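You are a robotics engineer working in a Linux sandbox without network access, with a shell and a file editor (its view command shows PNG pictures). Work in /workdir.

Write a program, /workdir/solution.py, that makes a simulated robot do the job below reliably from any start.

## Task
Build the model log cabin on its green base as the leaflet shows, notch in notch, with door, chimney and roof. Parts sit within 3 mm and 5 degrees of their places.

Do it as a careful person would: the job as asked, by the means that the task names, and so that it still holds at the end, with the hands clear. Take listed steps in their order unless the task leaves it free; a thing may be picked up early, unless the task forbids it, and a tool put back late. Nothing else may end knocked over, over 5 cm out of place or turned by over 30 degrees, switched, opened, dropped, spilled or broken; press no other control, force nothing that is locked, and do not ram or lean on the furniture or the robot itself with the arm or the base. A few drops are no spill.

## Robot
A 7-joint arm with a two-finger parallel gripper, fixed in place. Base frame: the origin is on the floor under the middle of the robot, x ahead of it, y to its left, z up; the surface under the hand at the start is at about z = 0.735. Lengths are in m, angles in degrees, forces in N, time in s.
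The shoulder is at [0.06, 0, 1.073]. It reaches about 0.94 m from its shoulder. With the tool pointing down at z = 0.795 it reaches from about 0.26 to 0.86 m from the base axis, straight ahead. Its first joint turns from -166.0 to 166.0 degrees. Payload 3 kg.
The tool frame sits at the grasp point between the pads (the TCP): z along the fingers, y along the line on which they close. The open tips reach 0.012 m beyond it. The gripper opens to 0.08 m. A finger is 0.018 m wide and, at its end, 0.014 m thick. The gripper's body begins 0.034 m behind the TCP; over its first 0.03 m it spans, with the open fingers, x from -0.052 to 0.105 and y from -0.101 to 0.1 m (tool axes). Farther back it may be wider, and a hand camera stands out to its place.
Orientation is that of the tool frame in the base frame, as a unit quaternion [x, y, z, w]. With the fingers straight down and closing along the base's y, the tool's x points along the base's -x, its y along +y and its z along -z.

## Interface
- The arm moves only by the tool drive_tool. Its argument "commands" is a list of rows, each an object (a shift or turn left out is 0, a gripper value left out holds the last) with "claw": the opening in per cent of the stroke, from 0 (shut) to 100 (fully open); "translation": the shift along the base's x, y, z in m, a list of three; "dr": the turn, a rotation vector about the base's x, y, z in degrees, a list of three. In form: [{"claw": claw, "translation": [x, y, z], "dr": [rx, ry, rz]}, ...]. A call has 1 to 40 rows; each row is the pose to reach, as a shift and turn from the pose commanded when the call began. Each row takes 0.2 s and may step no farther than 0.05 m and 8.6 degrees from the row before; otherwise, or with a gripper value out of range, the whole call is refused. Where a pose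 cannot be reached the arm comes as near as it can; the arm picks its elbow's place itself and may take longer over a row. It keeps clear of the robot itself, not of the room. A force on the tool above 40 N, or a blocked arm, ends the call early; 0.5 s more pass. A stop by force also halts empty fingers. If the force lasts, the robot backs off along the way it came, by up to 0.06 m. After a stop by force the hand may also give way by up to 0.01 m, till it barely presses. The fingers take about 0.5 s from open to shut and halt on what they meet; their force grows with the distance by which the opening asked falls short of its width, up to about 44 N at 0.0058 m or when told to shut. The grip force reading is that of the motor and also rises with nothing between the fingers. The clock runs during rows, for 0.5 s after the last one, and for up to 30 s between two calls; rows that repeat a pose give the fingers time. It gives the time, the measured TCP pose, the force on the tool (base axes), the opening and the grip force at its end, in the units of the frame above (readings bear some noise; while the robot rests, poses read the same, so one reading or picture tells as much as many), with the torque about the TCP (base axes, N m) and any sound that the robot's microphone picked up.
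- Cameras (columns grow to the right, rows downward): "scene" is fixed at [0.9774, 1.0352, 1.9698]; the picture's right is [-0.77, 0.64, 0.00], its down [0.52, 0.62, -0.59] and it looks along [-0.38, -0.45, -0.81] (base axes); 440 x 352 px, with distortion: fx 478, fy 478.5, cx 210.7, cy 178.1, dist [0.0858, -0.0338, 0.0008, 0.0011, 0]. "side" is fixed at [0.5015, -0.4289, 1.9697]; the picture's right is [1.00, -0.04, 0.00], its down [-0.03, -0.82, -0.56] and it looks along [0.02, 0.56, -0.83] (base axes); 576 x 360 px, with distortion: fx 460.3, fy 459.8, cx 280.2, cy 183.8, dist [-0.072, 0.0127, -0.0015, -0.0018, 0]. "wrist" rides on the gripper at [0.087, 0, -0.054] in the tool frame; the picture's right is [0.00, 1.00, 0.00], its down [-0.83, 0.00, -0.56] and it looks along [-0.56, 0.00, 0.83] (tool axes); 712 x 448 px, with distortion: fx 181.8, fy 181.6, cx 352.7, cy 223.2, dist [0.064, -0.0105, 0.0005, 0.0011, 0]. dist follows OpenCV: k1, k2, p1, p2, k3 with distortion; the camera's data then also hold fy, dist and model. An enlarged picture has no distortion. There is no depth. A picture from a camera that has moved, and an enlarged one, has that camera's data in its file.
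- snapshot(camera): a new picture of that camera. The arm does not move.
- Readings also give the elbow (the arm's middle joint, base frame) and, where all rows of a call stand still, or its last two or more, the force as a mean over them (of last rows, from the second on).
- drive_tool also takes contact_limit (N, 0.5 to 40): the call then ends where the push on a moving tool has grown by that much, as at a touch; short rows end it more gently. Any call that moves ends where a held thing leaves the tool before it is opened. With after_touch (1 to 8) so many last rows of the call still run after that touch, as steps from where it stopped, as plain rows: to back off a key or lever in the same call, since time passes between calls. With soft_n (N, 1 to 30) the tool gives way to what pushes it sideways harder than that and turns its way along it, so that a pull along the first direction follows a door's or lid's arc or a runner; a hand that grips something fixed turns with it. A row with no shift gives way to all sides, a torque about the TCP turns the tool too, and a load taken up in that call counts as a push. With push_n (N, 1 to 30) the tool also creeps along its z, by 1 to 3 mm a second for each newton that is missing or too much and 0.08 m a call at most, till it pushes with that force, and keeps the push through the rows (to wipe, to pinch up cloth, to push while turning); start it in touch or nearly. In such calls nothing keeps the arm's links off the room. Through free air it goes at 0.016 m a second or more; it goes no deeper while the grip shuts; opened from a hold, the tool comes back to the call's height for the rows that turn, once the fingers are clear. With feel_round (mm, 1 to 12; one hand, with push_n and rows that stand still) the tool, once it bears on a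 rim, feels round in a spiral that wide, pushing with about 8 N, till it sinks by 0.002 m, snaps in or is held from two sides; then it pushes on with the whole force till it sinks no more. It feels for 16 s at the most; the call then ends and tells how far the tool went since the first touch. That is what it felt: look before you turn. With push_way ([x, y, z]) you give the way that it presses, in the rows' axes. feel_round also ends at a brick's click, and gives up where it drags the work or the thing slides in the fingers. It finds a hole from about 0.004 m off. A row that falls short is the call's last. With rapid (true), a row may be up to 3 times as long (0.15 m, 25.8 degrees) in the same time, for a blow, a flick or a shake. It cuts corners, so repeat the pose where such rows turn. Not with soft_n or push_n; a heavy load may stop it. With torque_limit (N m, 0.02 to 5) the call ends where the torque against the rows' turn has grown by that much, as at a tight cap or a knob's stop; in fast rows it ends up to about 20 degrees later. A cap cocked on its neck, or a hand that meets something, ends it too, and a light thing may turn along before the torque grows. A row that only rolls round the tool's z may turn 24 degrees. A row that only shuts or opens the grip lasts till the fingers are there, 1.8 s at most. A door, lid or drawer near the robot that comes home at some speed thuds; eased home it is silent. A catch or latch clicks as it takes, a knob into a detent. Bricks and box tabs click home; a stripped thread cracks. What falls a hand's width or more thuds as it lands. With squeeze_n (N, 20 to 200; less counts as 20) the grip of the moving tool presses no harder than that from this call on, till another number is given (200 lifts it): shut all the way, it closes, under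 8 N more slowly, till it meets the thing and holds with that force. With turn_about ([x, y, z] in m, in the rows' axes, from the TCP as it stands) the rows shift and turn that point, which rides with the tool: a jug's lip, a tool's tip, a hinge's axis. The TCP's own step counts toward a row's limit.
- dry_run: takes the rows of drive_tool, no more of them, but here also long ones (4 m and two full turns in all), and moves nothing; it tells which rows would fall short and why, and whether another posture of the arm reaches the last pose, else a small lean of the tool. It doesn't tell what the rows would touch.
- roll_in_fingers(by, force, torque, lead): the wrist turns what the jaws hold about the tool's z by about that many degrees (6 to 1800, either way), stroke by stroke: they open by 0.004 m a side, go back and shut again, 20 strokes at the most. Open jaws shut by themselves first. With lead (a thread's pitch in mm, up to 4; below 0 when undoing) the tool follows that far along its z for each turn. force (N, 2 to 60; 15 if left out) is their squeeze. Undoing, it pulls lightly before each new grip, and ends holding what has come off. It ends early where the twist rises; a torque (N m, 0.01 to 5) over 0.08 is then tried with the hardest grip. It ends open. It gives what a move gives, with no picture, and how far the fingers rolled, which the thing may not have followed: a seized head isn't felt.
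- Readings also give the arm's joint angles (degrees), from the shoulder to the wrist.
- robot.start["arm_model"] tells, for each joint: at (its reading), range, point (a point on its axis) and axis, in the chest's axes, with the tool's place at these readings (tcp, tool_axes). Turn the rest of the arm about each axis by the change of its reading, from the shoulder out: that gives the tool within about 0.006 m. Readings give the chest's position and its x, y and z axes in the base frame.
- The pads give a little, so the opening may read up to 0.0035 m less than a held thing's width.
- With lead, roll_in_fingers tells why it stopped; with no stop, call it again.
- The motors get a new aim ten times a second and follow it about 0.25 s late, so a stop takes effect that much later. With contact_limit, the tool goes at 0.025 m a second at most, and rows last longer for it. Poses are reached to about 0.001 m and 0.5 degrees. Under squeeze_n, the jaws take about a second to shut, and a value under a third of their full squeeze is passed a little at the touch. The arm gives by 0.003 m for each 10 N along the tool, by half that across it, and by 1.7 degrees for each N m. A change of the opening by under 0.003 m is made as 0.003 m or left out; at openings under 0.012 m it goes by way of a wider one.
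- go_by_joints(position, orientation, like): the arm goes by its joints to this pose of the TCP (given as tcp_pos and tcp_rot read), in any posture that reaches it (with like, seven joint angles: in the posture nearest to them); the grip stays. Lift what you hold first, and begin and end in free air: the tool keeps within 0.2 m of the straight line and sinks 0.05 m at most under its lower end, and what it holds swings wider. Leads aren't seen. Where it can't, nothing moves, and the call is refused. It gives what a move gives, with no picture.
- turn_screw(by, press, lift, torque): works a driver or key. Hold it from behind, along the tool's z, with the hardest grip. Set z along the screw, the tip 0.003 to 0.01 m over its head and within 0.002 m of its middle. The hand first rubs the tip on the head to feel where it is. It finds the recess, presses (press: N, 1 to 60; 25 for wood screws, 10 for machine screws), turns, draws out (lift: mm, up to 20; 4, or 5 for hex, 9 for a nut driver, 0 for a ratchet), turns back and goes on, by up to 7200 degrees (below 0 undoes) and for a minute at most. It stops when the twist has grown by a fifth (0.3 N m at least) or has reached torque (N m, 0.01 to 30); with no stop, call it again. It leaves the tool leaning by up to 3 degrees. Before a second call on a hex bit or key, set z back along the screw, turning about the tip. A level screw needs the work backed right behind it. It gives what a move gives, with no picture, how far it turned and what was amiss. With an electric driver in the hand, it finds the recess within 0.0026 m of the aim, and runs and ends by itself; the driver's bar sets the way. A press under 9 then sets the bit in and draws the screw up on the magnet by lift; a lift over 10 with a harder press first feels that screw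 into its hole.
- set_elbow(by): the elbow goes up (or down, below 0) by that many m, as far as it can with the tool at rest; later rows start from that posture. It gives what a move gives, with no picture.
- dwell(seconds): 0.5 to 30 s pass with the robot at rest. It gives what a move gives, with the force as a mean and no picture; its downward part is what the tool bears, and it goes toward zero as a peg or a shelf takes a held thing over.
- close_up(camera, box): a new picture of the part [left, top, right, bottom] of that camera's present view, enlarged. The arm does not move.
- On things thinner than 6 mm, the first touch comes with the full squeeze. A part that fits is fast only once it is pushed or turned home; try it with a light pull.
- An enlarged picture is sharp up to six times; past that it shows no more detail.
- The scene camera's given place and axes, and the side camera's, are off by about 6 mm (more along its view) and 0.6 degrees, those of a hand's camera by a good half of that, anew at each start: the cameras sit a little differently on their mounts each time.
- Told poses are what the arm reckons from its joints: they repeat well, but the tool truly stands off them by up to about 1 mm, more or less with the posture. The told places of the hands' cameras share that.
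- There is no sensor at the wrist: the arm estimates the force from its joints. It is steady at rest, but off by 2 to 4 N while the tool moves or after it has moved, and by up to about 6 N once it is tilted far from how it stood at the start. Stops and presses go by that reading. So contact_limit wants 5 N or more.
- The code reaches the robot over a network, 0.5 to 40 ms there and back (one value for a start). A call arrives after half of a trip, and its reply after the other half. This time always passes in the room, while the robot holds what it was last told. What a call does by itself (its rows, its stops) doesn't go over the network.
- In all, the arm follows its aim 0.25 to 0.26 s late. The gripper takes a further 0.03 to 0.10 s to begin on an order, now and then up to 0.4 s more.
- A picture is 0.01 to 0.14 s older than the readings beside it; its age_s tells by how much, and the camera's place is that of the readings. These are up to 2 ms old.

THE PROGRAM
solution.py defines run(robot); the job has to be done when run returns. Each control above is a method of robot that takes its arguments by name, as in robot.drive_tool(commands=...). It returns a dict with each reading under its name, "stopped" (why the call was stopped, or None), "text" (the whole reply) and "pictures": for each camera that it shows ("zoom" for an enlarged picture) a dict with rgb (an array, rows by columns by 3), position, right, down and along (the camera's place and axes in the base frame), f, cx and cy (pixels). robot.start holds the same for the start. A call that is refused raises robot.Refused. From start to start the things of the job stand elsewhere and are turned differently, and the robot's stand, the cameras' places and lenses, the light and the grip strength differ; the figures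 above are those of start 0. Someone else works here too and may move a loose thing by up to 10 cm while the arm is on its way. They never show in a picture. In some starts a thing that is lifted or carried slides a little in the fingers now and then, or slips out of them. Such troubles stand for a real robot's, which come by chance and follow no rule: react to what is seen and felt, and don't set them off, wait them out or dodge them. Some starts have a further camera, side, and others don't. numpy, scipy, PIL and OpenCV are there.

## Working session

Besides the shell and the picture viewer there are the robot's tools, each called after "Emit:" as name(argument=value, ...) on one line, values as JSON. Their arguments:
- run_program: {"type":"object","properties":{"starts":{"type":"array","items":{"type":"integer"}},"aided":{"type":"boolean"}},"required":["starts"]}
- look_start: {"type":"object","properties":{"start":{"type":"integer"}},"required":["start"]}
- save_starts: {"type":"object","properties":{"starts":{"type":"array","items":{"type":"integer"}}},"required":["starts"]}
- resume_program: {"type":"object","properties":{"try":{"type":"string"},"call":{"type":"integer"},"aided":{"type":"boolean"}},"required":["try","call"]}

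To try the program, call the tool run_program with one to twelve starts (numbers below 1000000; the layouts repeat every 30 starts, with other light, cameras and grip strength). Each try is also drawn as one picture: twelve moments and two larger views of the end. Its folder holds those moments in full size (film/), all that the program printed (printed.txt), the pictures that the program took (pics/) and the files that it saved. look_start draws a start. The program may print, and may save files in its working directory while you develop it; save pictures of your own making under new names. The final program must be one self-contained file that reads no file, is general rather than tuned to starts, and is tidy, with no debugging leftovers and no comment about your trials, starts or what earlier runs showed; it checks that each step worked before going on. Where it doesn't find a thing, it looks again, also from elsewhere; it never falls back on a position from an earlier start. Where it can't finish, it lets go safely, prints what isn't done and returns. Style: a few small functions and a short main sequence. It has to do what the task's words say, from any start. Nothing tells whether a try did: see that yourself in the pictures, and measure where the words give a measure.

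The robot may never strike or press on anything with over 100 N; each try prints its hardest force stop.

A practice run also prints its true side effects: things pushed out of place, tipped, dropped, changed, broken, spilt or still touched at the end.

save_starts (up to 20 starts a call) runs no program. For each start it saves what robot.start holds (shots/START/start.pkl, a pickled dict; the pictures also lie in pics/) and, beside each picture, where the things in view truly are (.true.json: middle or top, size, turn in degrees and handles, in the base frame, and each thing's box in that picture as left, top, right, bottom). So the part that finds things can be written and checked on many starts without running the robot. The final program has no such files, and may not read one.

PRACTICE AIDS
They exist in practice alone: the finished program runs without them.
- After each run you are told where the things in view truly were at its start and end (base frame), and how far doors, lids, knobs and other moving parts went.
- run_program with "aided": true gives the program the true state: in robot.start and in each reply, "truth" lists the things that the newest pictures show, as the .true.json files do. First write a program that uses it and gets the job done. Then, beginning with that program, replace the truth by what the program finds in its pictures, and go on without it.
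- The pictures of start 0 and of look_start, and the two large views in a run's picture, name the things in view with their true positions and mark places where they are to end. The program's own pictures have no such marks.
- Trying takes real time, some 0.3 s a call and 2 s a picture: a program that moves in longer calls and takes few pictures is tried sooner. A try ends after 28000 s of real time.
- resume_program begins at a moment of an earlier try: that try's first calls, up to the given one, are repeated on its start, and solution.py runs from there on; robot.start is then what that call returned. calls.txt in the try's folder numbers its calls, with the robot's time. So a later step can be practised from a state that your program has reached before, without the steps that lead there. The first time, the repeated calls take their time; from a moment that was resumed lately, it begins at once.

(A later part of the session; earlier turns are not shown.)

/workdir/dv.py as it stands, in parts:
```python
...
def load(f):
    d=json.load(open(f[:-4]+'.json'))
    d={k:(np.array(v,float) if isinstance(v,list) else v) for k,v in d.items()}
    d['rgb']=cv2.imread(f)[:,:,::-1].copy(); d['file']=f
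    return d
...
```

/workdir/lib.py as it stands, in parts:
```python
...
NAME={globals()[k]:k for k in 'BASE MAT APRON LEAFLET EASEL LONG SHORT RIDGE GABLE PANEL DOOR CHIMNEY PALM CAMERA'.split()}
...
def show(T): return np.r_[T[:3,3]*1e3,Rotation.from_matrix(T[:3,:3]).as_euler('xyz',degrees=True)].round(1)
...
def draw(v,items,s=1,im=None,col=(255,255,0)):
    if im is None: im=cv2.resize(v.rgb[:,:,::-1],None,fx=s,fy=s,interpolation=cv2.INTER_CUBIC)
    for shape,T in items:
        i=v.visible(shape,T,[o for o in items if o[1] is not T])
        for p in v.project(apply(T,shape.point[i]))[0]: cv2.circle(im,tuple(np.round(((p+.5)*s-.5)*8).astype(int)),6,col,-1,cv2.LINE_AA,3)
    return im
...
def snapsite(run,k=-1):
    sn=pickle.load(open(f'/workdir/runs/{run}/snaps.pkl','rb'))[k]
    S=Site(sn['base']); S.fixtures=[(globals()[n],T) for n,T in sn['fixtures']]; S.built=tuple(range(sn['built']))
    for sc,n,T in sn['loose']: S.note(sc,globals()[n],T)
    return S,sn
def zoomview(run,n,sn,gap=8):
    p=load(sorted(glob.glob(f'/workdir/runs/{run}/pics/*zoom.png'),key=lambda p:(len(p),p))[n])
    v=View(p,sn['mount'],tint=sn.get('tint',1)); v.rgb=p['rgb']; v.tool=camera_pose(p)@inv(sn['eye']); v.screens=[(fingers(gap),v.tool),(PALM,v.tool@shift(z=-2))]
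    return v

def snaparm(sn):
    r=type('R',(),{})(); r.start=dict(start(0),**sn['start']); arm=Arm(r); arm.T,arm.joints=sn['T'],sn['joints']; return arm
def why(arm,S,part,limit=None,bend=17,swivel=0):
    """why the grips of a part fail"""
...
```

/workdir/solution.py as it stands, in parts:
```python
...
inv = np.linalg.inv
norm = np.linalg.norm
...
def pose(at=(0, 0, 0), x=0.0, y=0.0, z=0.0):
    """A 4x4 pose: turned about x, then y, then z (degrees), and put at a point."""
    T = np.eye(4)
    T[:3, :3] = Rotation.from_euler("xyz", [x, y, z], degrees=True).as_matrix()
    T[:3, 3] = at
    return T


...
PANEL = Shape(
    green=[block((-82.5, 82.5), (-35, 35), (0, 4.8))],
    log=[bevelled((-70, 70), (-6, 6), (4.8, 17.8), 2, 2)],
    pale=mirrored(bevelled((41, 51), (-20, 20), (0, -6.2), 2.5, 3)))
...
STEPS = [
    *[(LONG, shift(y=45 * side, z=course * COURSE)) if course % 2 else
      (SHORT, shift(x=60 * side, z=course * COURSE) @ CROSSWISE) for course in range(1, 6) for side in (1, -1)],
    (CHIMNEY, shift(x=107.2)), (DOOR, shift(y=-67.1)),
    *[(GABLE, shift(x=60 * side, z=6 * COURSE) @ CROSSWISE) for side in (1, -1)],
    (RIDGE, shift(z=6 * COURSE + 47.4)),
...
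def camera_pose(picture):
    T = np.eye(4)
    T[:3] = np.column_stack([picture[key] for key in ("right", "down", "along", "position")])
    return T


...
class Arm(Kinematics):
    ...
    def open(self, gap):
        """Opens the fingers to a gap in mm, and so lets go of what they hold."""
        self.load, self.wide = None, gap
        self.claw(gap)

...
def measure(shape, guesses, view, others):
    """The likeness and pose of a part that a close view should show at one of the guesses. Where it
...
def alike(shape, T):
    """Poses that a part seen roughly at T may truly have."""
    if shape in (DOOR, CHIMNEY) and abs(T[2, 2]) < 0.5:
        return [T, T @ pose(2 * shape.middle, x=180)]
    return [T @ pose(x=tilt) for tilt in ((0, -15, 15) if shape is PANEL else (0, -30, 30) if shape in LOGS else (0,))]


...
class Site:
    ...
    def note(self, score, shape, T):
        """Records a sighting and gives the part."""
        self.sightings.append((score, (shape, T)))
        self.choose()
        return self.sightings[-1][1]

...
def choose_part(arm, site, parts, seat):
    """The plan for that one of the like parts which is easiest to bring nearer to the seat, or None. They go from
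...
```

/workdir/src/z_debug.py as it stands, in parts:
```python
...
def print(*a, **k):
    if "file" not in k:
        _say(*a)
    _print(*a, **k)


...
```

Emit:
run_program(starts=[307,279,280,281,282,283,284,285,286,287,288,289])

```text
start 307: the program ran to its end; ended at 685 s after 445 calls; force stops 0; side effects: none; picture: runs/077_start307/film.png
truly, at the start (base frame, m): model cabin base middle [0.367, 0.447, 0.759], turned -45.0 degrees; long toy log middle [-0.038, 0.775, 0.747], turned 53.0 degrees; long toy log middle [0.111, 0.533, 0.756], turned -45.0 degrees; short toy log middle [0.416, 0.159, 0.756], turned -45.0 degrees; short toy log middle [0.451, 0.194, 0.756], turned -45.0 degrees; long toy log middle [0.146, 0.568, 0.756], turned -45.0 degrees; long toy log middle [0.182, 0.604, 0.756], turned -45.0 degrees; short toy log middle [0.486, 0.229, 0.756], turned -45.0 degrees; short toy log middle [0.522, 0.265, 0.756], turned -45.0 degrees; long toy log middle [0.217, 0.639, 0.756], turned -45.0 degrees; long toy log middle [0.261, 0.772, 0.752], turned 3.0 degrees; toy gable middle [0.557, 0.3, 0.775], turned -45.0 degrees; toy roof panel middle [0.022, 0.659, 0.756], turned 45.0 degrees; toy gable middle [0.592, 0.336, 0.775], turned -45.0 degrees; toy roof panel middle [0.544, 0.066, 0.756], turned -117.0 degrees; toy ridge pole middle [0.253, 0.335, 0.752], turned -45.0 degrees
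truly, at the end (base frame, m): model cabin base middle [0.367, 0.447, 0.759], turned -45.0 degrees; long toy log middle [0.325, 0.426, 0.774], turned -44.0 degrees; long toy log middle [0.325, 0.425, 0.799], turned -45.0 degrees; short toy log middle [0.314, 0.5, 0.811], turned -135.0 degrees; short toy log middle [0.315, 0.5, 0.786], turned -134.0 degrees; long toy log middle [0.389, 0.489, 0.799], turned -45.0 degrees; long toy log middle [0.389, 0.49, 0.823], turned -45.0 degrees; short toy log middle [0.399, 0.415, 0.811], turned -135.0 degrees; short toy log middle [0.4, 0.415, 0.786], turned -135.0 degrees; long toy log middle [0.325, 0.426, 0.823], turned -45.0 degrees; long toy log middle [0.389, 0.489, 0.774], turned -45.0 degrees; toy gable middle [0.4, 0.415, 0.855], turned -135.0 degrees; toy roof panel middle [0.391, 0.491, 0.872], turned -45.0 degrees; toy gable middle [0.315, 0.5, 0.855], turned -135.0 degrees; toy roof panel middle [0.324, 0.424, 0.872], turned -45.0 degrees; toy ridge pole middle [0.357, 0.458, 0.883], turned -45.0 degrees

start 279: the program ran to its end; ended at 710 s after 454 calls; force stops 0; side effects: none; picture: runs/077_start279/film.png
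truly, at the start (base frame, m): model cabin base middle [0.505, 0.454, 0.759], turned -45.0 degrees; long toy log middle [0.214, 0.504, 0.756], turned -45.0 degrees; long toy log middle [0.25, 0.54, 0.756], turned -45.0 degrees; short toy log middle [0.554, 0.165, 0.756], turned -45.0 degrees; short toy log middle [0.589, 0.2, 0.756], turned -45.0 degrees; long toy log middle [0.285, 0.575, 0.756], turned -45.0 degrees; long toy log middle [0.32, 0.61, 0.756], turned -45.0 degrees; short toy log middle [0.624, 0.235, 0.756], turned -45.0 degrees; short toy log middle [0.66, 0.271, 0.756], turned -45.0 degrees; long toy log middle [0.356, 0.646, 0.756], turned -45.0 degrees; long toy log middle [0.417, 0.784, 0.751], turned 20.0 degrees; toy gable middle [0.695, 0.306, 0.775], turned -45.0 degrees; toy roof panel middle [0.065, 0.721, 0.748], turned -164.0 degrees; toy gable middle [0.73, 0.342, 0.775], turned -45.0 degrees; toy roof panel middle [0.69, 0.037, 0.753], turned -110.0 degrees; toy ridge pole middle [0.35, 0.374, 0.752], turned -13.0 degrees
truly, at the end (base frame, m): model cabin base middle [0.505, 0.454, 0.759], turned -45.0 degrees; long toy log middle [0.464, 0.432, 0.799], turned -46.0 degrees; long toy log middle [0.528, 0.495, 0.799], turned -45.0 degrees; short toy log middle [0.453, 0.506, 0.811], turned -135.0 degrees; short toy log middle [0.453, 0.506, 0.786], turned -135.0 degrees; long toy log middle [0.464, 0.432, 0.774], turned -45.0 degrees; long toy log middle [0.528, 0.495, 0.823], turned -45.0 degrees; short toy log middle [0.538, 0.421, 0.811], turned -135.0 degrees; short toy log middle [0.538, 0.421, 0.786], turned -135.0 degrees; long toy log middle [0.464, 0.432, 0.823], turned -45.0 degrees; long toy log middle [0.527, 0.495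, 0.774], turned -45.0 degrees; toy gable middle [0.539, 0.42, 0.855], turned -135.0 degrees; toy roof panel middle [0.53, 0.497, 0.872], turned 135.0 degrees; toy gable middle [0.454, 0.506, 0.855], turned -135.0 degrees; toy roof panel middle [0.463, 0.43, 0.872], turned -45.0 degrees; toy ridge pole middle [0.496, 0.463, 0.883], turned -45.0 degrees
Trying again: the ridge pole slipped out of the fingers

start 280: the program ran to its end; ended at 994 s after 634 calls; force stops 0; side effects: none; picture: runs/077_start280/film.png
truly, at the start (base frame, m): model cabin base middle [0.47, 0.418, 0.759], turned -45.0 degrees; long toy log middle [0.142, 0.444, 0.747], turned -42.0 degrees; long toy log middle [0.214, 0.504, 0.756], turned -45.0 degrees; short toy log middle [0.518, 0.13, 0.756], turned -45.0 degrees; short toy log middle [0.554, 0.165, 0.756], turned -45.0 degrees; long toy log middle [0.25, 0.54, 0.756], turned -45.0 degrees; long toy log middle [0.285, 0.575, 0.756], turned -45.0 degrees; short toy log middle [0.589, 0.2, 0.756], turned -45.0 degrees; short toy log middle [0.624, 0.236, 0.756], turned -45.0 degrees; long toy log middle [0.32, 0.61, 0.756], turned -45.0 degrees; long toy log middle [0.287, 0.814, 0.747], turned 149.0 degrees; toy gable middle [0.686, 0.246, 0.775], turned 129.0 degrees; toy roof panel middle [0.125, 0.705, 0.752], turned -19.0 degrees; toy gable middle [0.695, 0.306, 0.775], turned -45.0 degrees; toy roof panel middle [0.71, 0.024, 0.752], turned -24.0 degrees; toy ridge pole middle [0.303, 0.323, 0.752], turned -22.0 degrees
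truly, at the end (base frame, m): model cabin base middle [0.47, 0.418, 0.759], turned -45.0 degrees; long toy log middle [0.493, 0.461, 0.799], turned -45.0 degrees; long toy log middle [0.429, 0.397, 0.799], turned -45.0 degrees; short toy log middle [0.418, 0.471, 0.811], turned -135.0 degrees; short toy log middle [0.418, 0.47, 0.786], turned -135.0 degrees; long toy log middle [0.492, 0.46, 0.823], turned -45.0 degrees; long toy log middle [0.492, 0.46, 0.774], turned -45.0 degrees; short toy log middle [0.502, 0.387, 0.811], turned 45.0 degrees; short toy log middle [0.502, 0.386, 0.786], turned -135.0 degrees; long toy log middle [0.428, 0.396, 0.774], turned -45.0 degrees; long toy log middle [0.429, 0.397, 0.823], turned 135.0 degrees; toy gable middle [0.503, 0.386, 0.855], turned 45.0 degrees; toy roof panel middle [0.494, 0.462, 0.872], turned -45.0 degrees; toy gable middle [0.418, 0.471, 0.855], turned -135.0 degrees; toy roof panel middle [0.427, 0.395, 0.872], turned -45.0 degrees; toy ridge pole middle [0.461, 0.429, 0.883], turned -45.0 degrees
Trying again: the short log slipped out of the fingers
Trying again: the long log slipped out of the fingers
Trying again: the long log does not show in the fingers
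Trying again: the chimney does not go down
Trying again: the roof panel slipped out of the fingers

start 281: the program ran to its end; ended at 610 s after 404 calls; force stops 0; side effects: none; picture: runs/077_start281/film.png
truly, at the start (base frame, m): model cabin base middle [0.505, 0.454, 0.759], turned -45.0 degrees; long toy log middle [0.214, 0.504, 0.756], turned -45.0 degrees; long toy log middle [0.25, 0.54, 0.756], turned -45.0 degrees; short toy log middle [0.554, 0.165, 0.756], turned -45.0 degrees; short toy log middle [0.589, 0.2, 0.756], turned -45.0 degrees; long toy log middle [0.285, 0.575, 0.756], turned -45.0 degrees; long toy log middle [0.32, 0.61, 0.756], turned -45.0 degrees; short toy log middle [0.624, 0.235, 0.756], turned -45.0 degrees; short toy log middle [0.66, 0.271, 0.756], turned -45.0 degrees; long toy log middle [0.356, 0.646, 0.756], turned -45.0 degrees; long toy log middle [0.436, 0.773, 0.751], turned 52.0 degrees; toy gable middle [0.695, 0.306, 0.775], turned -45.0 degrees; toy roof panel middle [0.109, 0.615, 0.753], turned 42.0 degrees; toy gable middle [0.73, 0.342, 0.775], turned -45.0 degrees; toy roof panel middle [0.686, 0.028, 0.752], turned -47.0 degrees; toy ridge pole middle [0.251, 0.395, 0.743], turned 129.0 degrees
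truly, at the end (base frame, m): model cabin base middle [0.505, 0.454, 0.759], turned -45.0 degrees; long toy log middle [0.464, 0.432, 0.799], turned -45.0 degrees; long toy log middle [0.528, 0.495, 0.799], turned -45.0 degrees; short toy log middle [0.454, 0.506, 0.811], turned -135.0 degrees; short toy log middle [0.454, 0.506, 0.786], turned -135.0 degrees; long toy log middle [0.464, 0.431, 0.774], turned -45.0 degrees; long toy log middle [0.527, 0.496, 0.823], turned -45.0 degrees; short toy log middle [0.538, 0.421, 0.811], turned -135.0 degrees; short toy log middle [0.538, 0.421, 0.786], turned -135.0 degrees; long toy log middle [0.464, 0.431, 0.823], turned -45.0 degrees; long toy log middle [0.528, 0.495, 0.774], turned 135.0 degrees; toy gable middle [0.538, 0.421, 0.855], turned -135.0 degrees; toy roof panel middle [0.529, 0.497, 0.872], turned 135.0 degrees; toy gable middle [0.453, 0.506, 0.855], turned -135.0 degrees; toy roof panel middle [0.462, 0.43, 0.872], turned 135.0 degrees; toy ridge pole middle [0.496, 0.464, 0.883], turned 135.0 degrees

start 282: the program ran to its end; ended at 1110 s after 552 calls; force stops 0; side effects: none; picture: runs/077_start282/film.png
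truly, at the start (base frame, m): model cabin base middle [0.54, 0.489, 0.759], turned -45.0 degrees; long toy log middle [0.232, 0.489, 0.747], turned -48.0 degrees; long toy log middle [0.285, 0.575, 0.756], turned -45.0 degrees; short toy log middle [0.589, 0.2, 0.756], turned -45.0 degrees; short toy log middle [0.624, 0.236, 0.756], turned -45.0 degrees; long toy log middle [0.32, 0.61, 0.756], turned -45.0 degrees; long toy log middle [0.356, 0.646, 0.756], turned -45.0 degrees; short toy log middle [0.66, 0.271, 0.756], turned -45.0 degrees; short toy log middle [0.671, 0.329, 0.756], turned -44.0 degrees; long toy log middle [0.391, 0.681, 0.756], turned -45.0 degrees; long toy log middle [0.426, 0.716, 0.756], turned -45.0 degrees; toy gable middle [0.73, 0.342, 0.775], turned -45.0 degrees; toy roof panel middle [0.17, 0.786, 0.752], turned -63.0 degrees; toy gable middle [0.766, 0.377, 0.775], turned -45.0 degrees; toy roof panel middle [0.775, 0.12, 0.752], turned 117.0 degrees; toy ridge pole middle [0.381, 0.316, 0.743], turned 121.0 degrees
truly, at the end (base frame, m): model cabin base middle [0.54, 0.489, 0.759], turned -45.0 degrees; long toy log middle [0.5, 0.466, 0.799], turned -45.0 degrees; long toy log middle [0.499, 0.467, 0.774], turned -45.0 degrees; short toy log middle [0.488, 0.541, 0.811], turned -135.0 degrees; short toy log middle [0.489, 0.541, 0.786], turned -135.0 degrees; long toy log middle [0.563, 0.531, 0.774], turned -45.0 degrees; long toy log middle [0.563, 0.531, 0.799], turned -45.0 degrees; short toy log middle [0.573, 0.456, 0.811], turned -135.0 degrees; short toy log middle [0.573, 0.456, 0.786], turned -135.0 degrees; long toy log middle [0.563, 0.53, 0.823], turned -45.0 degrees; long toy log middle [0.499, 0.467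, 0.823], turned -45.0 degrees; toy gable middle [0.573, 0.456, 0.855], turned -135.0 degrees; toy roof panel middle [0.17, 0.786, 0.752], turned -63.0 degrees; toy gable middle [0.488, 0.542, 0.855], turned -135.0 degrees; toy roof panel middle [0.565, 0.532, 0.872], turned 135.0 degrees; toy ridge pole middle [0.531, 0.499, 0.883], turned 135.0 degrees
Trying again: no roof panel can be gripped
Trying again: no roof panel can be gripped
Trying again: no roof panel can be gripped
Trying again: no roof panel can be gripped
Trying again: no roof panel can be gripped
Trying again: no roof panel can be gripped
Trying again: no roof panel can be gripped
Trying again: no roof panel can be gripped
Trying again: no roof panel can be gripped
Trying again: no roof panel can be gripped
Trying again: no roof panel can be gripped
Trying again: no roof panel can be gripped
Trying again: no roof panel can be gripped
Not done: the roof panel could not be seated, so the steps from there on are left

start 283: the program ran to its end; ended at 647 s after 425 calls; force stops 0; side effects: none; picture: runs/077_start283/film.png
truly, at the start (base frame, m): model cabin base middle [0.47, 0.489, 0.759], turned -45.0 degrees; long toy log middle [0.179, 0.54, 0.756], turned -45.0 degrees; long toy log middle [0.214, 0.575, 0.756], turned -45.0 degrees; short toy log middle [0.518, 0.2, 0.756], turned -45.0 degrees; short toy log middle [0.554, 0.236, 0.756], turned -45.0 degrees; long toy log middle [0.249, 0.61, 0.756], turned -45.0 degrees; long toy log middle [0.285, 0.646, 0.756], turned -45.0 degrees; short toy log middle [0.589, 0.271, 0.756], turned -45.0 degrees; short toy log middle [0.624, 0.306, 0.756], turned -45.0 degrees; long toy log middle [0.32, 0.681, 0.756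], turned -45.0 degrees; long toy log middle [0.356, 0.716, 0.756], turned -45.0 degrees; toy gable middle [0.66, 0.342, 0.775], turned -45.0 degrees; toy roof panel middle [0.035, 0.708, 0.752], turned 95.0 degrees; toy gable middle [0.695, 0.377, 0.775], turned -45.0 degrees; toy roof panel middle [0.654, 0.063, 0.752], turned 120.0 degrees; toy ridge pole middle [0.356, 0.377, 0.752], turned -45.0 degrees
truly, at the end (base frame, m): model cabin base middle [0.47, 0.489, 0.759], turned -45.0 degrees; long toy log middle [0.493, 0.53, 0.799], turned -45.0 degrees; long toy log middle [0.429, 0.467, 0.774], turned -45.0 degrees; short toy log middle [0.418, 0.541, 0.811], turned -135.0 degrees; short toy log middle [0.418, 0.541, 0.786], turned -135.0 degrees; long toy log middle [0.492, 0.531, 0.774], turned -45.0 degrees; long toy log middle [0.429, 0.467, 0.799], turned -45.0 degrees; short toy log middle [0.503, 0.456, 0.811], turned -135.0 degrees; short toy log middle [0.503, 0.457, 0.786], turned -135.0 degrees; long toy log middle [0.492, 0.53, 0.823], turned -45.0 degrees; long toy log middle [0.429, 0.467, 0.823], turned -45.0 degrees; toy gable middle [0.503, 0.456, 0.855], turned -135.0 degrees; toy roof panel middle [0.494, 0.532, 0.872], turned 135.0 degrees; toy gable middle [0.418, 0.541, 0.855], turned -135.0 degrees; toy roof panel middle [0.427, 0.465, 0.872], turned 135.0 degrees; toy ridge pole middle [0.461, 0.499, 0.883], turned -45.0 degrees

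start 284: the program ran to its end; ended at 671 s after 448 calls; force stops 0; side effects: none; picture: runs/077_start284/film.png
truly, at the start (base frame, m): model cabin base middle [0.541, 0.348, 0.759], turned -45.0 degrees; long toy log middle [0.206, 0.547, 0.756], turned 55.0 degrees; long toy log middle [0.285, 0.433, 0.756], turned -45.0 degrees; short toy log middle [0.578, 0.033, 0.756], turned 133.0 degrees; short toy log middle [0.624, 0.094, 0.756], turned -45.0 degrees; long toy log middle [0.32, 0.469, 0.756], turned -45.0 degrees; long toy log middle [0.356, 0.504, 0.756], turned -45.0 degrees; short toy log middle [0.661, 0.146, 0.756], turned -46.0 degrees; short toy log middle [0.695, 0.165, 0.756], turned -45.0 degrees; long toy log middle [0.391, 0.54, 0.756], turned -45.0 degrees; long toy log middle [0.352, 0.779, 0.747], turned 135.0 degrees; toy gable middle [0.73, 0.2, 0.775], turned -45.0 degrees; toy roof panel middle [0.133, 0.67, 0.748], turned -173.0 degrees; toy gable middle [0.766, 0.235, 0.775], turned -45.0 degrees; toy roof panel middle [0.753, -0.045, 0.752], turned 97.0 degrees; toy ridge pole middle [0.409, 0.221, 0.752], turned -58.0 degrees
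truly, at the end (base frame, m): model cabin base middle [0.541, 0.348, 0.759], turned -45.0 degrees; long toy log middle [0.499, 0.325, 0.774], turned 135.0 degrees; long toy log middle [0.564, 0.39, 0.799], turned -45.0 degrees; short toy log middle [0.574, 0.316, 0.786], turned 45.0 degrees; short toy log middle [0.574, 0.315, 0.811], turned -135.0 degrees; long toy log middle [0.563, 0.389, 0.774], turned -45.0 degrees; long toy log middle [0.5, 0.326, 0.799], turned -45.0 degrees; short toy log middle [0.489, 0.4, 0.811], turned -135.0 degrees; short toy log middle [0.489, 0.4, 0.786], turned 45.0 degrees; long toy log middle [0.564, 0.389, 0.823], turned -45.0 degrees; long toy log middle [0.5, 0.326, 0.823], turned 135.0 degrees; toy gable middle [0.574, 0.315, 0.855], turned -135.0 degrees; toy roof panel middle [0.565, 0.39, 0.872], turned 135.0 degrees; toy gable middle [0.489, 0.4, 0.855], turned -135.0 degrees; toy roof panel middle [0.498, 0.324, 0.872], turned 135.0 degrees; toy ridge pole middle [0.531, 0.357, 0.883], turned -45.0 degrees

start 285: the program ran to its end; ended at 790 s after 496 calls; force stops 0; side effects: none; picture: runs/077_start285/film.png
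truly, at the start (base frame, m): model cabin base middle [0.505, 0.383, 0.759], turned -45.0 degrees; long toy log middle [0.214, 0.433, 0.756], turned -45.0 degrees; long toy log middle [0.25, 0.469, 0.756], turned -45.0 degrees; short toy log middle [0.554, 0.094, 0.756], turned -45.0 degrees; short toy log middle [0.605, 0.098, 0.756], turned 137.0 degrees; long toy log middle [0.285, 0.504, 0.756], turned -45.0 degrees; long toy log middle [0.32, 0.54, 0.756], turned -45.0 degrees; short toy log middle [0.624, 0.165, 0.756], turned -45.0 degrees; short toy log middle [0.66, 0.2, 0.756], turned -45.0 degrees; long toy log middle [0.412, 0.644, 0.754], turned -137.0 degrees; long toy log middle [0.316, 0.772, 0.752], turned 99.0 degrees; toy gable middle [0.695, 0.236, 0.775], turned -45.0 degrees; toy roof panel middle [0.151, 0.681, 0.752], turned -44.0 degrees; toy gable middle [0.73, 0.271, 0.775], turned -45.0 degrees; toy roof panel middle [0.771, 0.01, 0.752], turned 48.0 degrees; toy ridge pole middle [0.349, 0.27, 0.752], turned -38.0 degrees
truly, at the end (base frame, m): model cabin base middle [0.505, 0.383, 0.759], turned -45.0 degrees; long toy log middle [0.528, 0.424, 0.823], turned 135.0 degrees; long toy log middle [0.463, 0.361, 0.799], turned -45.0 degrees; short toy log middle [0.453, 0.435, 0.811], turned -135.0 degrees; short toy log middle [0.538, 0.351, 0.811], turned 45.0 degrees; long toy log middle [0.528, 0.425, 0.799], turned -45.0 degrees; long toy log middle [0.463, 0.361, 0.823], turned -45.0 degrees; short toy log middle [0.453, 0.435, 0.786], turned -135.0 degrees; short toy log middle [0.538, 0.35, 0.786], turned -136.0 degrees; long toy log middle [0.528, 0.424, 0.774], turned -45.0 degrees; long toy log middle [0.463, 0.361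, 0.774], turned -45.0 degrees; toy gable middle [0.538, 0.349, 0.855], turned -135.0 degrees; toy roof panel middle [0.462, 0.36, 0.872], turned -46.0 degrees; toy gable middle [0.454, 0.435, 0.855], turned -135.0 degrees; toy roof panel middle [0.529, 0.426, 0.872], turned 134.0 degrees; toy ridge pole middle [0.496, 0.393, 0.883], turned -45.0 degrees
Trying again: the door slipped out of the fingers

start 286: the program ran to its end; ended at 789 s after 516 calls; force stops 0; side effects: none; picture: runs/077_start286/film.png
truly, at the start (base frame, m): model cabin base middle [0.678, -0.087, 0.759], turned -90.0 degrees; long toy log middle [0.452, 0.214, 0.747], turned 82.0 degrees; long toy log middle [0.558, 0.155, 0.756], turned -90.0 degrees; short toy log middle [0.505, -0.367, 0.756], turned -94.0 degrees; short toy log middle [0.558, -0.325, 0.756], turned -90.0 degrees; long toy log middle [0.608, 0.155, 0.756], turned -90.0 degrees; long toy log middle [0.658, 0.155, 0.756], turned -90.0 degrees; short toy log middle [0.608, -0.325, 0.756], turned -90.0 degrees; short toy log middle [0.658, -0.325, 0.756], turned -90.0 degrees; long toy log middle [0.708, 0.155, 0.756], turned -90.0 degrees; long toy log middle [0.758, 0.155, 0.756], turned -90.0 degrees; toy gable middle [0.708, -0.325, 0.775], turned -90.0 degrees; toy roof panel middle [0.574, 0.362, 0.754], turned 179.0 degrees; toy gable middle [0.758, -0.325, 0.775], turned -90.0 degrees; toy roof panel middle [0.606, -0.517, 0.756], turned -164.0 degrees; toy ridge pole middle [0.457, -0.038, 0.743], turned 83.0 degrees
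truly, at the end (base frame, m): model cabin base middle [0.678, -0.087, 0.759], turned -90.0 degrees; long toy log middle [0.633, -0.073, 0.799], turned 90.0 degrees; long toy log middle [0.633, -0.073, 0.774], turned -90.0 degrees; short toy log middle [0.678, -0.133, 0.786], turned -180.0 degrees; short toy log middle [0.679, -0.013, 0.811], turned 180.0 degrees; long toy log middle [0.723, -0.074, 0.774], turned -90.0 degrees; long toy log middle [0.724, -0.073, 0.799], turned -90.0 degrees; short toy log middle [0.679, -0.133, 0.811], turned 0.0 degrees; short toy log middle [0.678, -0.013, 0.786], turned 180.0 degrees; long toy log middle [0.633, -0.073, 0.823], turned 90.0 degrees; long toy log middle [0.724, -0.074, 0.823], turned -90.0 degrees; toy gable middle [0.679, -0.133, 0.855], turned -180.0 degrees; toy roof panel middle [0.631, -0.074, 0.872], turned -90.0 degrees; toy gable middle [0.678, -0.014, 0.855], turned 180.0 degrees; toy roof panel middle [0.726, -0.073, 0.872], turned 90.0 degrees; toy ridge pole middle [0.678, -0.074, 0.883], turned 90.0 degrees
Trying again: the short log slipped out of the fingers
Trying again: the long log slipped out of the fingers
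Trying again: the long log slipped out of the fingers

start 287: the program ran to its end; ended at 644 s after 436 calls; force stops 0; side effects: none; picture: runs/077_start287/film.png
truly, at the start (base frame, m): model cabin base middle [0.528, 0.013, 0.759], turned -90.0 degrees; long toy log middle [0.358, 0.255, 0.756], turned -90.0 degrees; long toy log middle [0.408, 0.255, 0.756], turned -90.0 degrees; short toy log middle [0.358, -0.225, 0.756], turned -90.0 degrees; short toy log middle [0.408, -0.225, 0.756], turned -90.0 degrees; long toy log middle [0.458, 0.255, 0.756], turned -90.0 degrees; long toy log middle [0.508, 0.255, 0.756], turned -90.0 degrees; short toy log middle [0.458, -0.225, 0.756], turned -90.0 degrees; short toy log middle [0.507, -0.207, 0.756], turned 99.0 degrees; long toy log middle [0.558, 0.255, 0.756], turned -90.0 degrees; long toy log middle [0.608, 0.255, 0.756], turned -90.0 degrees; toy gable middle [0.558, -0.225, 0.775], turned -90.0 degrees; toy roof panel middle [0.394, 0.465, 0.753], turned -1.0 degrees; toy gable middle [0.608, -0.225, 0.775], turned -90.0 degrees; toy roof panel middle [0.435, -0.377, 0.756], turned 0.0 degrees; toy ridge pole middle [0.368, 0.015, 0.752], turned -90.0 degrees
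truly, at the end (base frame, m): model cabin base middle [0.528, 0.013, 0.759], turned -90.0 degrees; long toy log middle [0.573, 0.027, 0.799], turned -90.0 degrees; long toy log middle [0.483, 0.027, 0.774], turned -90.0 degrees; short toy log middle [0.528, 0.087, 0.811], turned -180.0 degrees; short toy log middle [0.528, 0.087, 0.786], turned 180.0 degrees; long toy log middle [0.573, 0.027, 0.774], turned -90.0 degrees; long toy log middle [0.483, 0.027, 0.799], turned -90.0 degrees; short toy log middle [0.528, -0.033, 0.811], turned -180.0 degrees; short toy log middle [0.528, -0.033, 0.786], turned 0.0 degrees; long toy log middle [0.574, 0.027, 0.823], turned -90.0 degrees; long toy log middle [0.483, 0.027, 0.823], turned -90.0 degrees; toy gable middle [0.529, -0.033, 0.855], turned -180.0 degrees; toy roof panel middle [0.481, 0.027, 0.872], turned -90.0 degrees; toy gable middle [0.529, 0.087, 0.855], turned 180.0 degrees; toy roof panel middle [0.576, 0.027, 0.872], turned 90.0 degrees; toy ridge pole middle [0.528, 0.026, 0.883], turned -90.0 degrees

start 288: the program ran to its end; ended at 765 s after 504 calls; force stops 0; side effects: none; picture: runs/077_start288/film.png
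truly, at the start (base frame, m): model cabin base middle [0.472, 0.415, 0.759], turned -45.0 degrees; long toy log middle [0.181, 0.468, 0.756], turned -45.0 degrees; long toy log middle [0.217, 0.503, 0.756], turned -45.0 degrees; short toy log middle [0.518, 0.126, 0.756], turned -45.0 degrees; short toy log middle [0.554, 0.161, 0.756], turned -45.0 degrees; long toy log middle [0.253, 0.538, 0.756], turned -45.0 degrees; long toy log middle [0.288, 0.573, 0.756], turned -45.0 degrees; short toy log middle [0.59, 0.196, 0.756], turned -45.0 degrees; short toy log middle [0.625, 0.231, 0.756], turned -45.0 degrees; long toy log middle [0.324, 0.608, 0.756], turned -45.0 degrees; long toy log middle [0.362, 0.747, 0.752], turned -163.0 degrees; toy gable middle [0.661, 0.266, 0.775], turned -45.0 degrees; toy roof panel middle [0.092, 0.632, 0.756], turned -157.0 degrees; toy gable middle [0.696, 0.301, 0.775], turned -45.0 degrees; toy roof panel middle [0.701, 0.048, 0.752], turned -52.0 degrees; toy ridge pole middle [0.357, 0.304, 0.752], turned -45.0 degrees
truly, at the end (base frame, m): model cabin base middle [0.472, 0.415, 0.759], turned -45.0 degrees; long toy log middle [0.43, 0.394, 0.823], turned -46.0 degrees; long toy log middle [0.43, 0.393, 0.799], turned -46.0 degrees; short toy log middle [0.504, 0.382, 0.811], turned -136.0 degrees; short toy log middle [0.42, 0.468, 0.786], turned -135.0 degrees; long toy log middle [0.495, 0.456, 0.799], turned -46.0 degrees; long toy log middle [0.494, 0.456, 0.774], turned -46.0 degrees; short toy log middle [0.42, 0.467, 0.811], turned -136.0 degrees; short toy log middle [0.504, 0.382, 0.786], turned -136.0 degrees; long toy log middle [0.494, 0.457, 0.823], turned -45.0 degrees; long toy log middle [0.43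, 0.393, 0.774], turned 134.0 degrees; toy gable middle [0.504, 0.382, 0.855], turned -136.0 degrees; toy roof panel middle [0.429, 0.391, 0.872], turned 134.0 degrees; toy gable middle [0.42, 0.468, 0.855], turned -135.0 degrees; toy roof panel middle [0.496, 0.458, 0.872], turned -46.0 degrees; toy ridge pole middle [0.462, 0.425, 0.883], turned -46.0 degrees
Trying again: the chimney slipped out of the fingers

start 289: the program ran to its end; ended at 723 s after 477 calls; force stops 0; side effects: none; picture: runs/077_start289/film.png
truly, at the start (base frame, m): model cabin base middle [0.47, 0.348, 0.759], turned -45.0 degrees; long toy log middle [0.05, 0.455, 0.747], turned 132.0 degrees; long toy log middle [0.214, 0.433, 0.756], turned -45.0 degrees; short toy log middle [0.518, 0.059, 0.756], turned -45.0 degrees; short toy log middle [0.554, 0.094, 0.756], turned -45.0 degrees; long toy log middle [0.25, 0.469, 0.756], turned -45.0 degrees; long toy log middle [0.285, 0.504, 0.756], turned -45.0 degrees; short toy log middle [0.589, 0.129, 0.756], turned -45.0 degrees; short toy log middle [0.624, 0.165, 0.756], turned -45.0 degrees; long toy log middle [0.324, 0.559, 0.756], turned 139.0 degrees; long toy log middle [0.408, 0.659, 0.751], turned 55.0 degrees; toy gable middle [0.66, 0.2, 0.775], turned -45.0 degrees; toy roof panel middle [0.079, 0.611, 0.752], turned -50.0 degrees; toy gable middle [0.695, 0.235, 0.775], turned -45.0 degrees; toy roof panel middle [0.677, -0.075, 0.752], turned -63.0 degrees; toy ridge pole middle [0.287, 0.257, 0.752], turned -15.0 degrees
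truly, at the end (base frame, m): model cabin base middle [0.47, 0.348, 0.759], turned -45.0 degrees; long toy log middle [0.492, 0.39, 0.823], turned 136.0 degrees; long toy log middle [0.492, 0.389, 0.799], turned -45.0 degrees; short toy log middle [0.418, 0.4, 0.811], turned -135.0 degrees; short toy log middle [0.418, 0.4, 0.786], turned -135.0 degrees; long toy log middle [0.429, 0.325, 0.774], turned -45.0 degrees; long toy log middle [0.428, 0.326, 0.799], turned -44.0 degrees; short toy log middle [0.503, 0.315, 0.811], turned -135.0 degrees; short toy log middle [0.503, 0.316, 0.786], turned -135.0 degrees; long toy log middle [0.429, 0.326, 0.823], turned 135.0 degrees; long toy log middle [0.492, 0.39, 0.774], turned 135.0 degrees; toy gable middle [0.503, 0.315, 0.855], turned -135.0 degrees; toy roof panel middle [0.494, 0.391, 0.872], turned -45.0 degrees; toy gable middle [0.418, 0.4, 0.855], turned -135.0 degrees; toy roof panel middle [0.428, 0.323, 0.872], turned 135.0 degrees; toy ridge pole middle [0.46, 0.356, 0.885], turned -45.0 degrees
Trying again: the door slipped out of the fingers
Trying again: the fingers missed the ridge pole
```

```bash
cd /workdir; export OMP_NUM_THREADS=1 OPENBLAS_NUM_THREADS=1; cp solution.py tmp/final_077.py; python mksnap.py 077_start282 16; cat > t114.py <<'E'
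from lib import *
run='077_start282'
S,sn=snapsite(run); B=S.base; arm=snaparm(sn)
calls=[l.split() for l in open(f'runs/{run}/calls.txt') if l.strip()]
cu=[(int(c[0]),float(c[1])) for c in calls if c[-1]=='close_up']
fs=sorted(glob.glob(f'/workdir/runs/{run}/pics/*zoom.png'),key=lambda p:(len(p),p))
print([(NAME[a],show(inv(B)@T).tolist()) for a,T in S.fixtures])
P=pose((.17,.786,.7485),z=-63); ims=[]
for n in range(len(cu)-52,len(cu)):
    tool=camera_pose(load(fs[n]))@inv(sn['eye'])
    if norm((tool-P)[:2,3])<.15 and tool[2,3]<1.1 and len(ims)<4:
        v=zoomview(run,n,sn,32); sc,T=measure(PANEL,alike(PANEL,P),v,S.fixed); print(n,cu[n],show(inv(B)@tool),round(sc,2),show(inv(B)@T))
        S2=copy.copy(S); S2.sightings=[]; part=S2.note(1,PANEL,T); out=[]
        for S2.setbacks in (0,3):
            p=choose_part(arm,S2,[part],STEPS[16][1]); out.append(p and (round(p.cost,1),show(p.grip)))
        print('   ',out,why(arm,S2,part)[0]); ims.append(draw(v,[(PANEL,T)]))
r='077_start289'; f=sorted(glob.glob(f'/workdir/runs/{r}/pics/*zoom.png'),key=lambda p:(len(p),p))
ims=ims[:2]+[cv2.imread(x) for x in f[-16:-6]]
cv2.imwrite('tmp/c.png',np.vstack([np.hstack([cv2.resize(i,(445,280)) for i in ims[k:k+4]]) for k in (0,4,8)]))
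E
timeout 100 python t114.py; grep -h "take roof" runs/*_start{12,42,72,102,132,162,192,222}/log.txt 2>/dev/null | cut -c1-150
```

```text
0.6030886961824924
[530.9 498.6 760.6   0.   -0.  -45. ] [531.5 498.5 762.    0.    0.  -45. ] [ 0.8 -1.6 -2.1  0.1  0.1 -0.3]
[('MAT', [11.7, -48.5, -27.0, -0.0, 0.0, -0.2]), ('EASEL', [-5.7, 165.7, -27.0, -0.0, 0.0, 2.5])]
c361 take roof panel 0.61 [441.8 -95.7   2.8 179.4   5.8 -18.1] [ -0.   0.  19. 180.   0. 180.] 
c387 take roof panel 0.99 [-436.1  -58.2    4.7 -180.    -5.4  -17.7] [-25.   0.  19. 180.   0. 180.] 
c421 take roof panel 1.32 [-433.   -58.1    5.4 -179.9   -5.4  -17.7] [-25.   0.  19. 180.   0. 180.] 
c471 take roof panel 1.24 [-435.1  -57.     5.6 -179.9   -5.6  -17.7] [-25.   0.  19. 180.   0. 180.] 
c361 take roof panel 0.61 [441.9 -95.5   2.2 179.4   5.8 -18.1] [ -0.   0.  19. 180.   0. 180.] 
c381 take roof panel 1.07 [  -0.9  -55.5  123.9 -156.4    0.1    0. ] [ -0.   0.  19. 180.   0. 180.] 
c397 take roof panel 1.2 [  -1.1  -54.6  120.9 -150.7   -0.2   -0.1] [ -0.   0.  19. 180.   0. 180.] 
c413 take roof panel 1.2 [  -1.   -54.9  120.8 -150.7   -0.2   -0.2] [ -0.   0.  19. 180.   0. 180.] 
c429 take roof panel 1.2 [  -1.   -56.1  119.8 -150.8   -0.1   -0.1] [ -0.   0.  19. 180.   0. 180.] 
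c445 take roof panel 1.38 [   0.3  -55.1  120.8 -150.8   -0.1   -0.1] [ -0.   0.  19. 180.   0. 180.] 
c462 take roof panel 1.38 [  -1.1  -56.3  120.9 -150.8   -0.    -0.1] [ -0.   0.  19. 180.   0. 180.] 
c479 take roof panel 1.39 [   0.2  -55.8  120.8 -150.9   -0.    -0.1] [ -0.   0.  19. 180.   0. 180.] 
c496 take roof panel 1.39 [  -0.5  -55.1  120.6 -150.9   -0.    -0.1] [ -0.   0.  19. 180.   0. 180.] 
c513 take roof panel 1.56 [  -1.3  -56.   120.4 -150.8   -0.1   -0.2] [ -0.   0.  19. 180.   0. 180.] 
c529 take roof panel 1.55 [  -0.   -55.4  121.1 -150.7   -0.1   -0.3] [ -0.   0.  19. 180.   0. 180.] 
c545 take roof panel 1.02 [   0.1  -55.4  121.  -150.7   -0.1   -0.2] [ -0.   0.  19. 180.   0. 180.] 
c562 take roof panel 1.02 [   0.9  -55.8  120.8 -150.6   -0.    -0.1] [ -0.   0.  19. 180.   0. 180.] 
c389 take roof panel 0.61 [442.7 -96.6   3.  179.8   5.7 -18.1] [ -0.   0.  19. 180.   0. 180.] 
c415 take roof panel 2.18 [-455.9  -53.6    6.3 -179.7   24.6  -17.7] [ -4.    0.   21.9 180.   30.  180. ] Traceback (most recent call last):
  File "/workdir/t114.py", line 19, in <module>
    cv2.imwrite('tmp/c.png',np.vstack([np.hstack([cv2.resize(i,(445,280)) for i in ims[k:k+4]]) for k in (0,4,8)]))
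                            ~~~~~~~~~^^^^^^^^^^^^^^^^^^^^^^^^^^^^^^^^^^^^^^^^^^^^^^^^^^^^^^^^^^^^^^^^^^^^^^^^^^^^^
    return _nx.concatenate(arrs, 0, dtype=dtype, casting=casting)
           ~~~~~~~~~~~~~~~^^^^^^^^^^^^^^^^^^^^^^^^^^^^^^^^^^^^^^^
ValueError: all the input array dimensions except for the concatenation axis must match exactly, but along dimension 1, the array at index 0 has size 1780 and the array at index 2 has size 890
```

View /workdir/tmp/c.png

```text
The path /workdir/tmp/c.png does not exist. Please provide a valid path.
```

```bash
cd /workdir; export OMP_NUM_THREADS=1 OPENBLAS_NUM_THREADS=1; cat > t114.py <<'E'
from lib import *
run='077_start282'
S,sn=snapsite(run); B=S.base; arm=snaparm(sn)
calls=[l.split() for l in open(f'runs/{run}/calls.txt') if l.strip()]
cu=[(int(c[0]),float(c[1])) for c in calls if c[-1]=='close_up']
fs=sorted(glob.glob(f'/workdir/runs/{run}/pics/*zoom.png'),key=lambda p:(len(p),p))
print(len(cu),len(fs))
for n in [*range(10,18),*range(len(cu)-62,len(cu)-28)]:
    tool=camera_pose(load(fs[n]))@inv(sn['eye']); print(n,cu[n],show(inv(B)@tool).round().astype(int).tolist())
r='077_start289'; f=sorted(glob.glob(f'/workdir/runs/{r}/pics/*zoom.png'),key=lambda p:(len(p),p))
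ims=[cv2.imread(x) for x in [sorted(glob.glob(f'runs/{run}/film/*'))[-1]]+fs[-3:]+f[-12:-4]]
cv2.imwrite('tmp/c.png',np.vstack([np.hstack([cv2.resize(i,(445,280)) for i in ims[k:k+4]]) for k in (0,4,8)]))
E
timeout 100 python t114.py; sed -n 205,234p src/e_site.py
```

```text
159 159
10 (24, 41.9) [14, 2, 172, 180, 0, -90]
11 (27, 74.3) [-231, -70, 173, 180, 0, -68]
12 (29, 81.3) [-210, 23, 172, -180, 0, -72]
13 (32, 88.4) [253, -120, 172, 180, 0, -112]
14 (34, 94.6) [219, -21, 172, 180, 0, -107]
15 (35, 99.3) [219, -21, 172, 180, 0, -107]
16 (40, 107.4) [-230, -74, 60, -176, -1, -1]
17 (41, 107.8) [-230, -74, 60, -176, -1, -1]
97 (382, 573.6) [-236, -61, 61, 174, 0, 0]
98 (384, 574.8) [-236, -63, 60, 177, 0, -1]
99 (385, 575.0) [-236, -63, 60, 177, 0, -1]
100 (390, 581.2) [-236, -67, 40, 176, 0, 0]
101 (394, 589.4) [-1, 0, 156, -177, 0, 0]
102 (408, 608.4) [0, -5, 191, -176, 0, 0]
103 (413, 616.1) [459, -100, 59, 179, -25, -18]
104 (418, 621.9) [484, -110, 43, 180, -24, -18]
105 (424, 638.3) [-44, 50, 162, -163, -30, 171]
106 (428, 650.4) [46, 48, 167, 171, -30, 4]
107 (434, 656.8) [14, 56, 194, 171, -30, 4]
108 (437, 690.3) [0, 46, 262, 180, 0, -89]
109 (439, 711.1) [0, 46, 192, 180, 0, -89]
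110 (441, 713.6) [-2, -59, 262, 180, 0, -90]
111 (444, 732.3) [0, 45, 262, 180, 0, -88]
112 (446, 734.4) [0, 45, 192, 180, 0, -88]
113 (448, 736.8) [0, -60, 264, 180, 0, -90]
114 (451, 754.8) [0, 45, 262, 180, 0, -89]
115 (453, 756.7) [1, 45, 192, 180, 0, -89]
116 (455, 778.2) [0, -60, 264, 180, 0, -90]
117 (458, 782.0) [-341, -38, 372, 180, 0, -120]
118 (459, 782.1) [-341, -38, 371, 180, 0, -120]
119 (463, 786.0) [350, -41, 372, 180, 0, 180]
120 (464, 786.0) [351, -41, 372, 180, 0, 180]
121 (467, 789.1) [0, -40, 372, 180, 0, 180]
122 (468, 789.2) [0, -40, 372, 180, 0, 180]
123 (471, 819.3) [0, 45, 262, 180, 0, -88]
124 (473, 821.3) [1, 45, 193, 180, 0, -89]
125 (475, 838.1) [0, -61, 264, 180, 0, -90]
126 (478, 862.7) [1, 45, 262, -180, 0, -89]
127 (480, 864.8) [0, 46, 192, 180, 0, -89]
128 (482, 867.1) [-1, -60, 264, 180, 0, -90]
129 (485, 892.3) [0, 45, 262, 180, 0, -89]
130 (487, 894.5) [0, 46, 193, 180, 0, -89]
    def study(self, view, middle, half):
        """Searches a patch of the table (its frame and half sizes) for the parts that are still needed."""
        def settled(shape, guesses, doubt):
            return match(shape, [self.grounded(shape, T, view) for T in guesses], view, self.fixtures, [doubt], LYING)

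        needed = [STEPS[step][0] for step in self.to_do]
        wanted = [(shape, poses, needed.count(shape) + (8 if poses[0][2, 2] > 0.9 else 3))
                  for shape in NAMES if shape in needed for poses in resting_poses(shape)]
        for _, shape, T in search(view, middle @ shift(z=5), np.array(half) * MM, wanted):
            score, T = settled(shape, alike(shape, T), 4)
            if score > 0.15 and self.plausible(shape, T):
                score, T = settled(shape, [settled(shape, alike(shape, T), 3)[1]], 2)
                leaning = 1 if shape in (*LOGS, PANEL) else abs(T[2, :3]).max() ** 6
                self.note(score * leaning * view.holds(apply(T, shape.point)).mean() ** 3, shape, T)

    def rummage(self, view, middle, half):
        """Searches a patch of the table for missing parts that lie on other things or lean against them."""
        def credible(shape, T):
            size = norm(np.ptp(view.project(apply(T, shape.corners))[0], axis=0)) * view.grain(T)
            return size > 1.1 * shape.radius and self.plausible(shape, T)

        top = max([STEPS[step][1][2, 3] / MM for step in self.built], default=0) - TABLE
        known = [(cabin(self.built), self.base), *self.loose]
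        for shape in [shape for shape in NAMES if shape in self.missing()]:
            found = [match(shape, alike(shape, T), view, (), (2, 5)) for height in np.arange(9, top + 25, 20) for _, _, T
                     in search(view, middle @ shift(z=height), np.array(half) * MM, [(shape, leaning_poses(shape), 5)], known)]
            for _, T in sorted([(score, T) for score, T in found if credible(shape, T)], key=lambda best: -best[0])[:4]:
                score, T = measure(shape, [T], view, self.fixed)
                if score > 0.4 and credible(shape, T):
                    self.note(score, shape, T)
```

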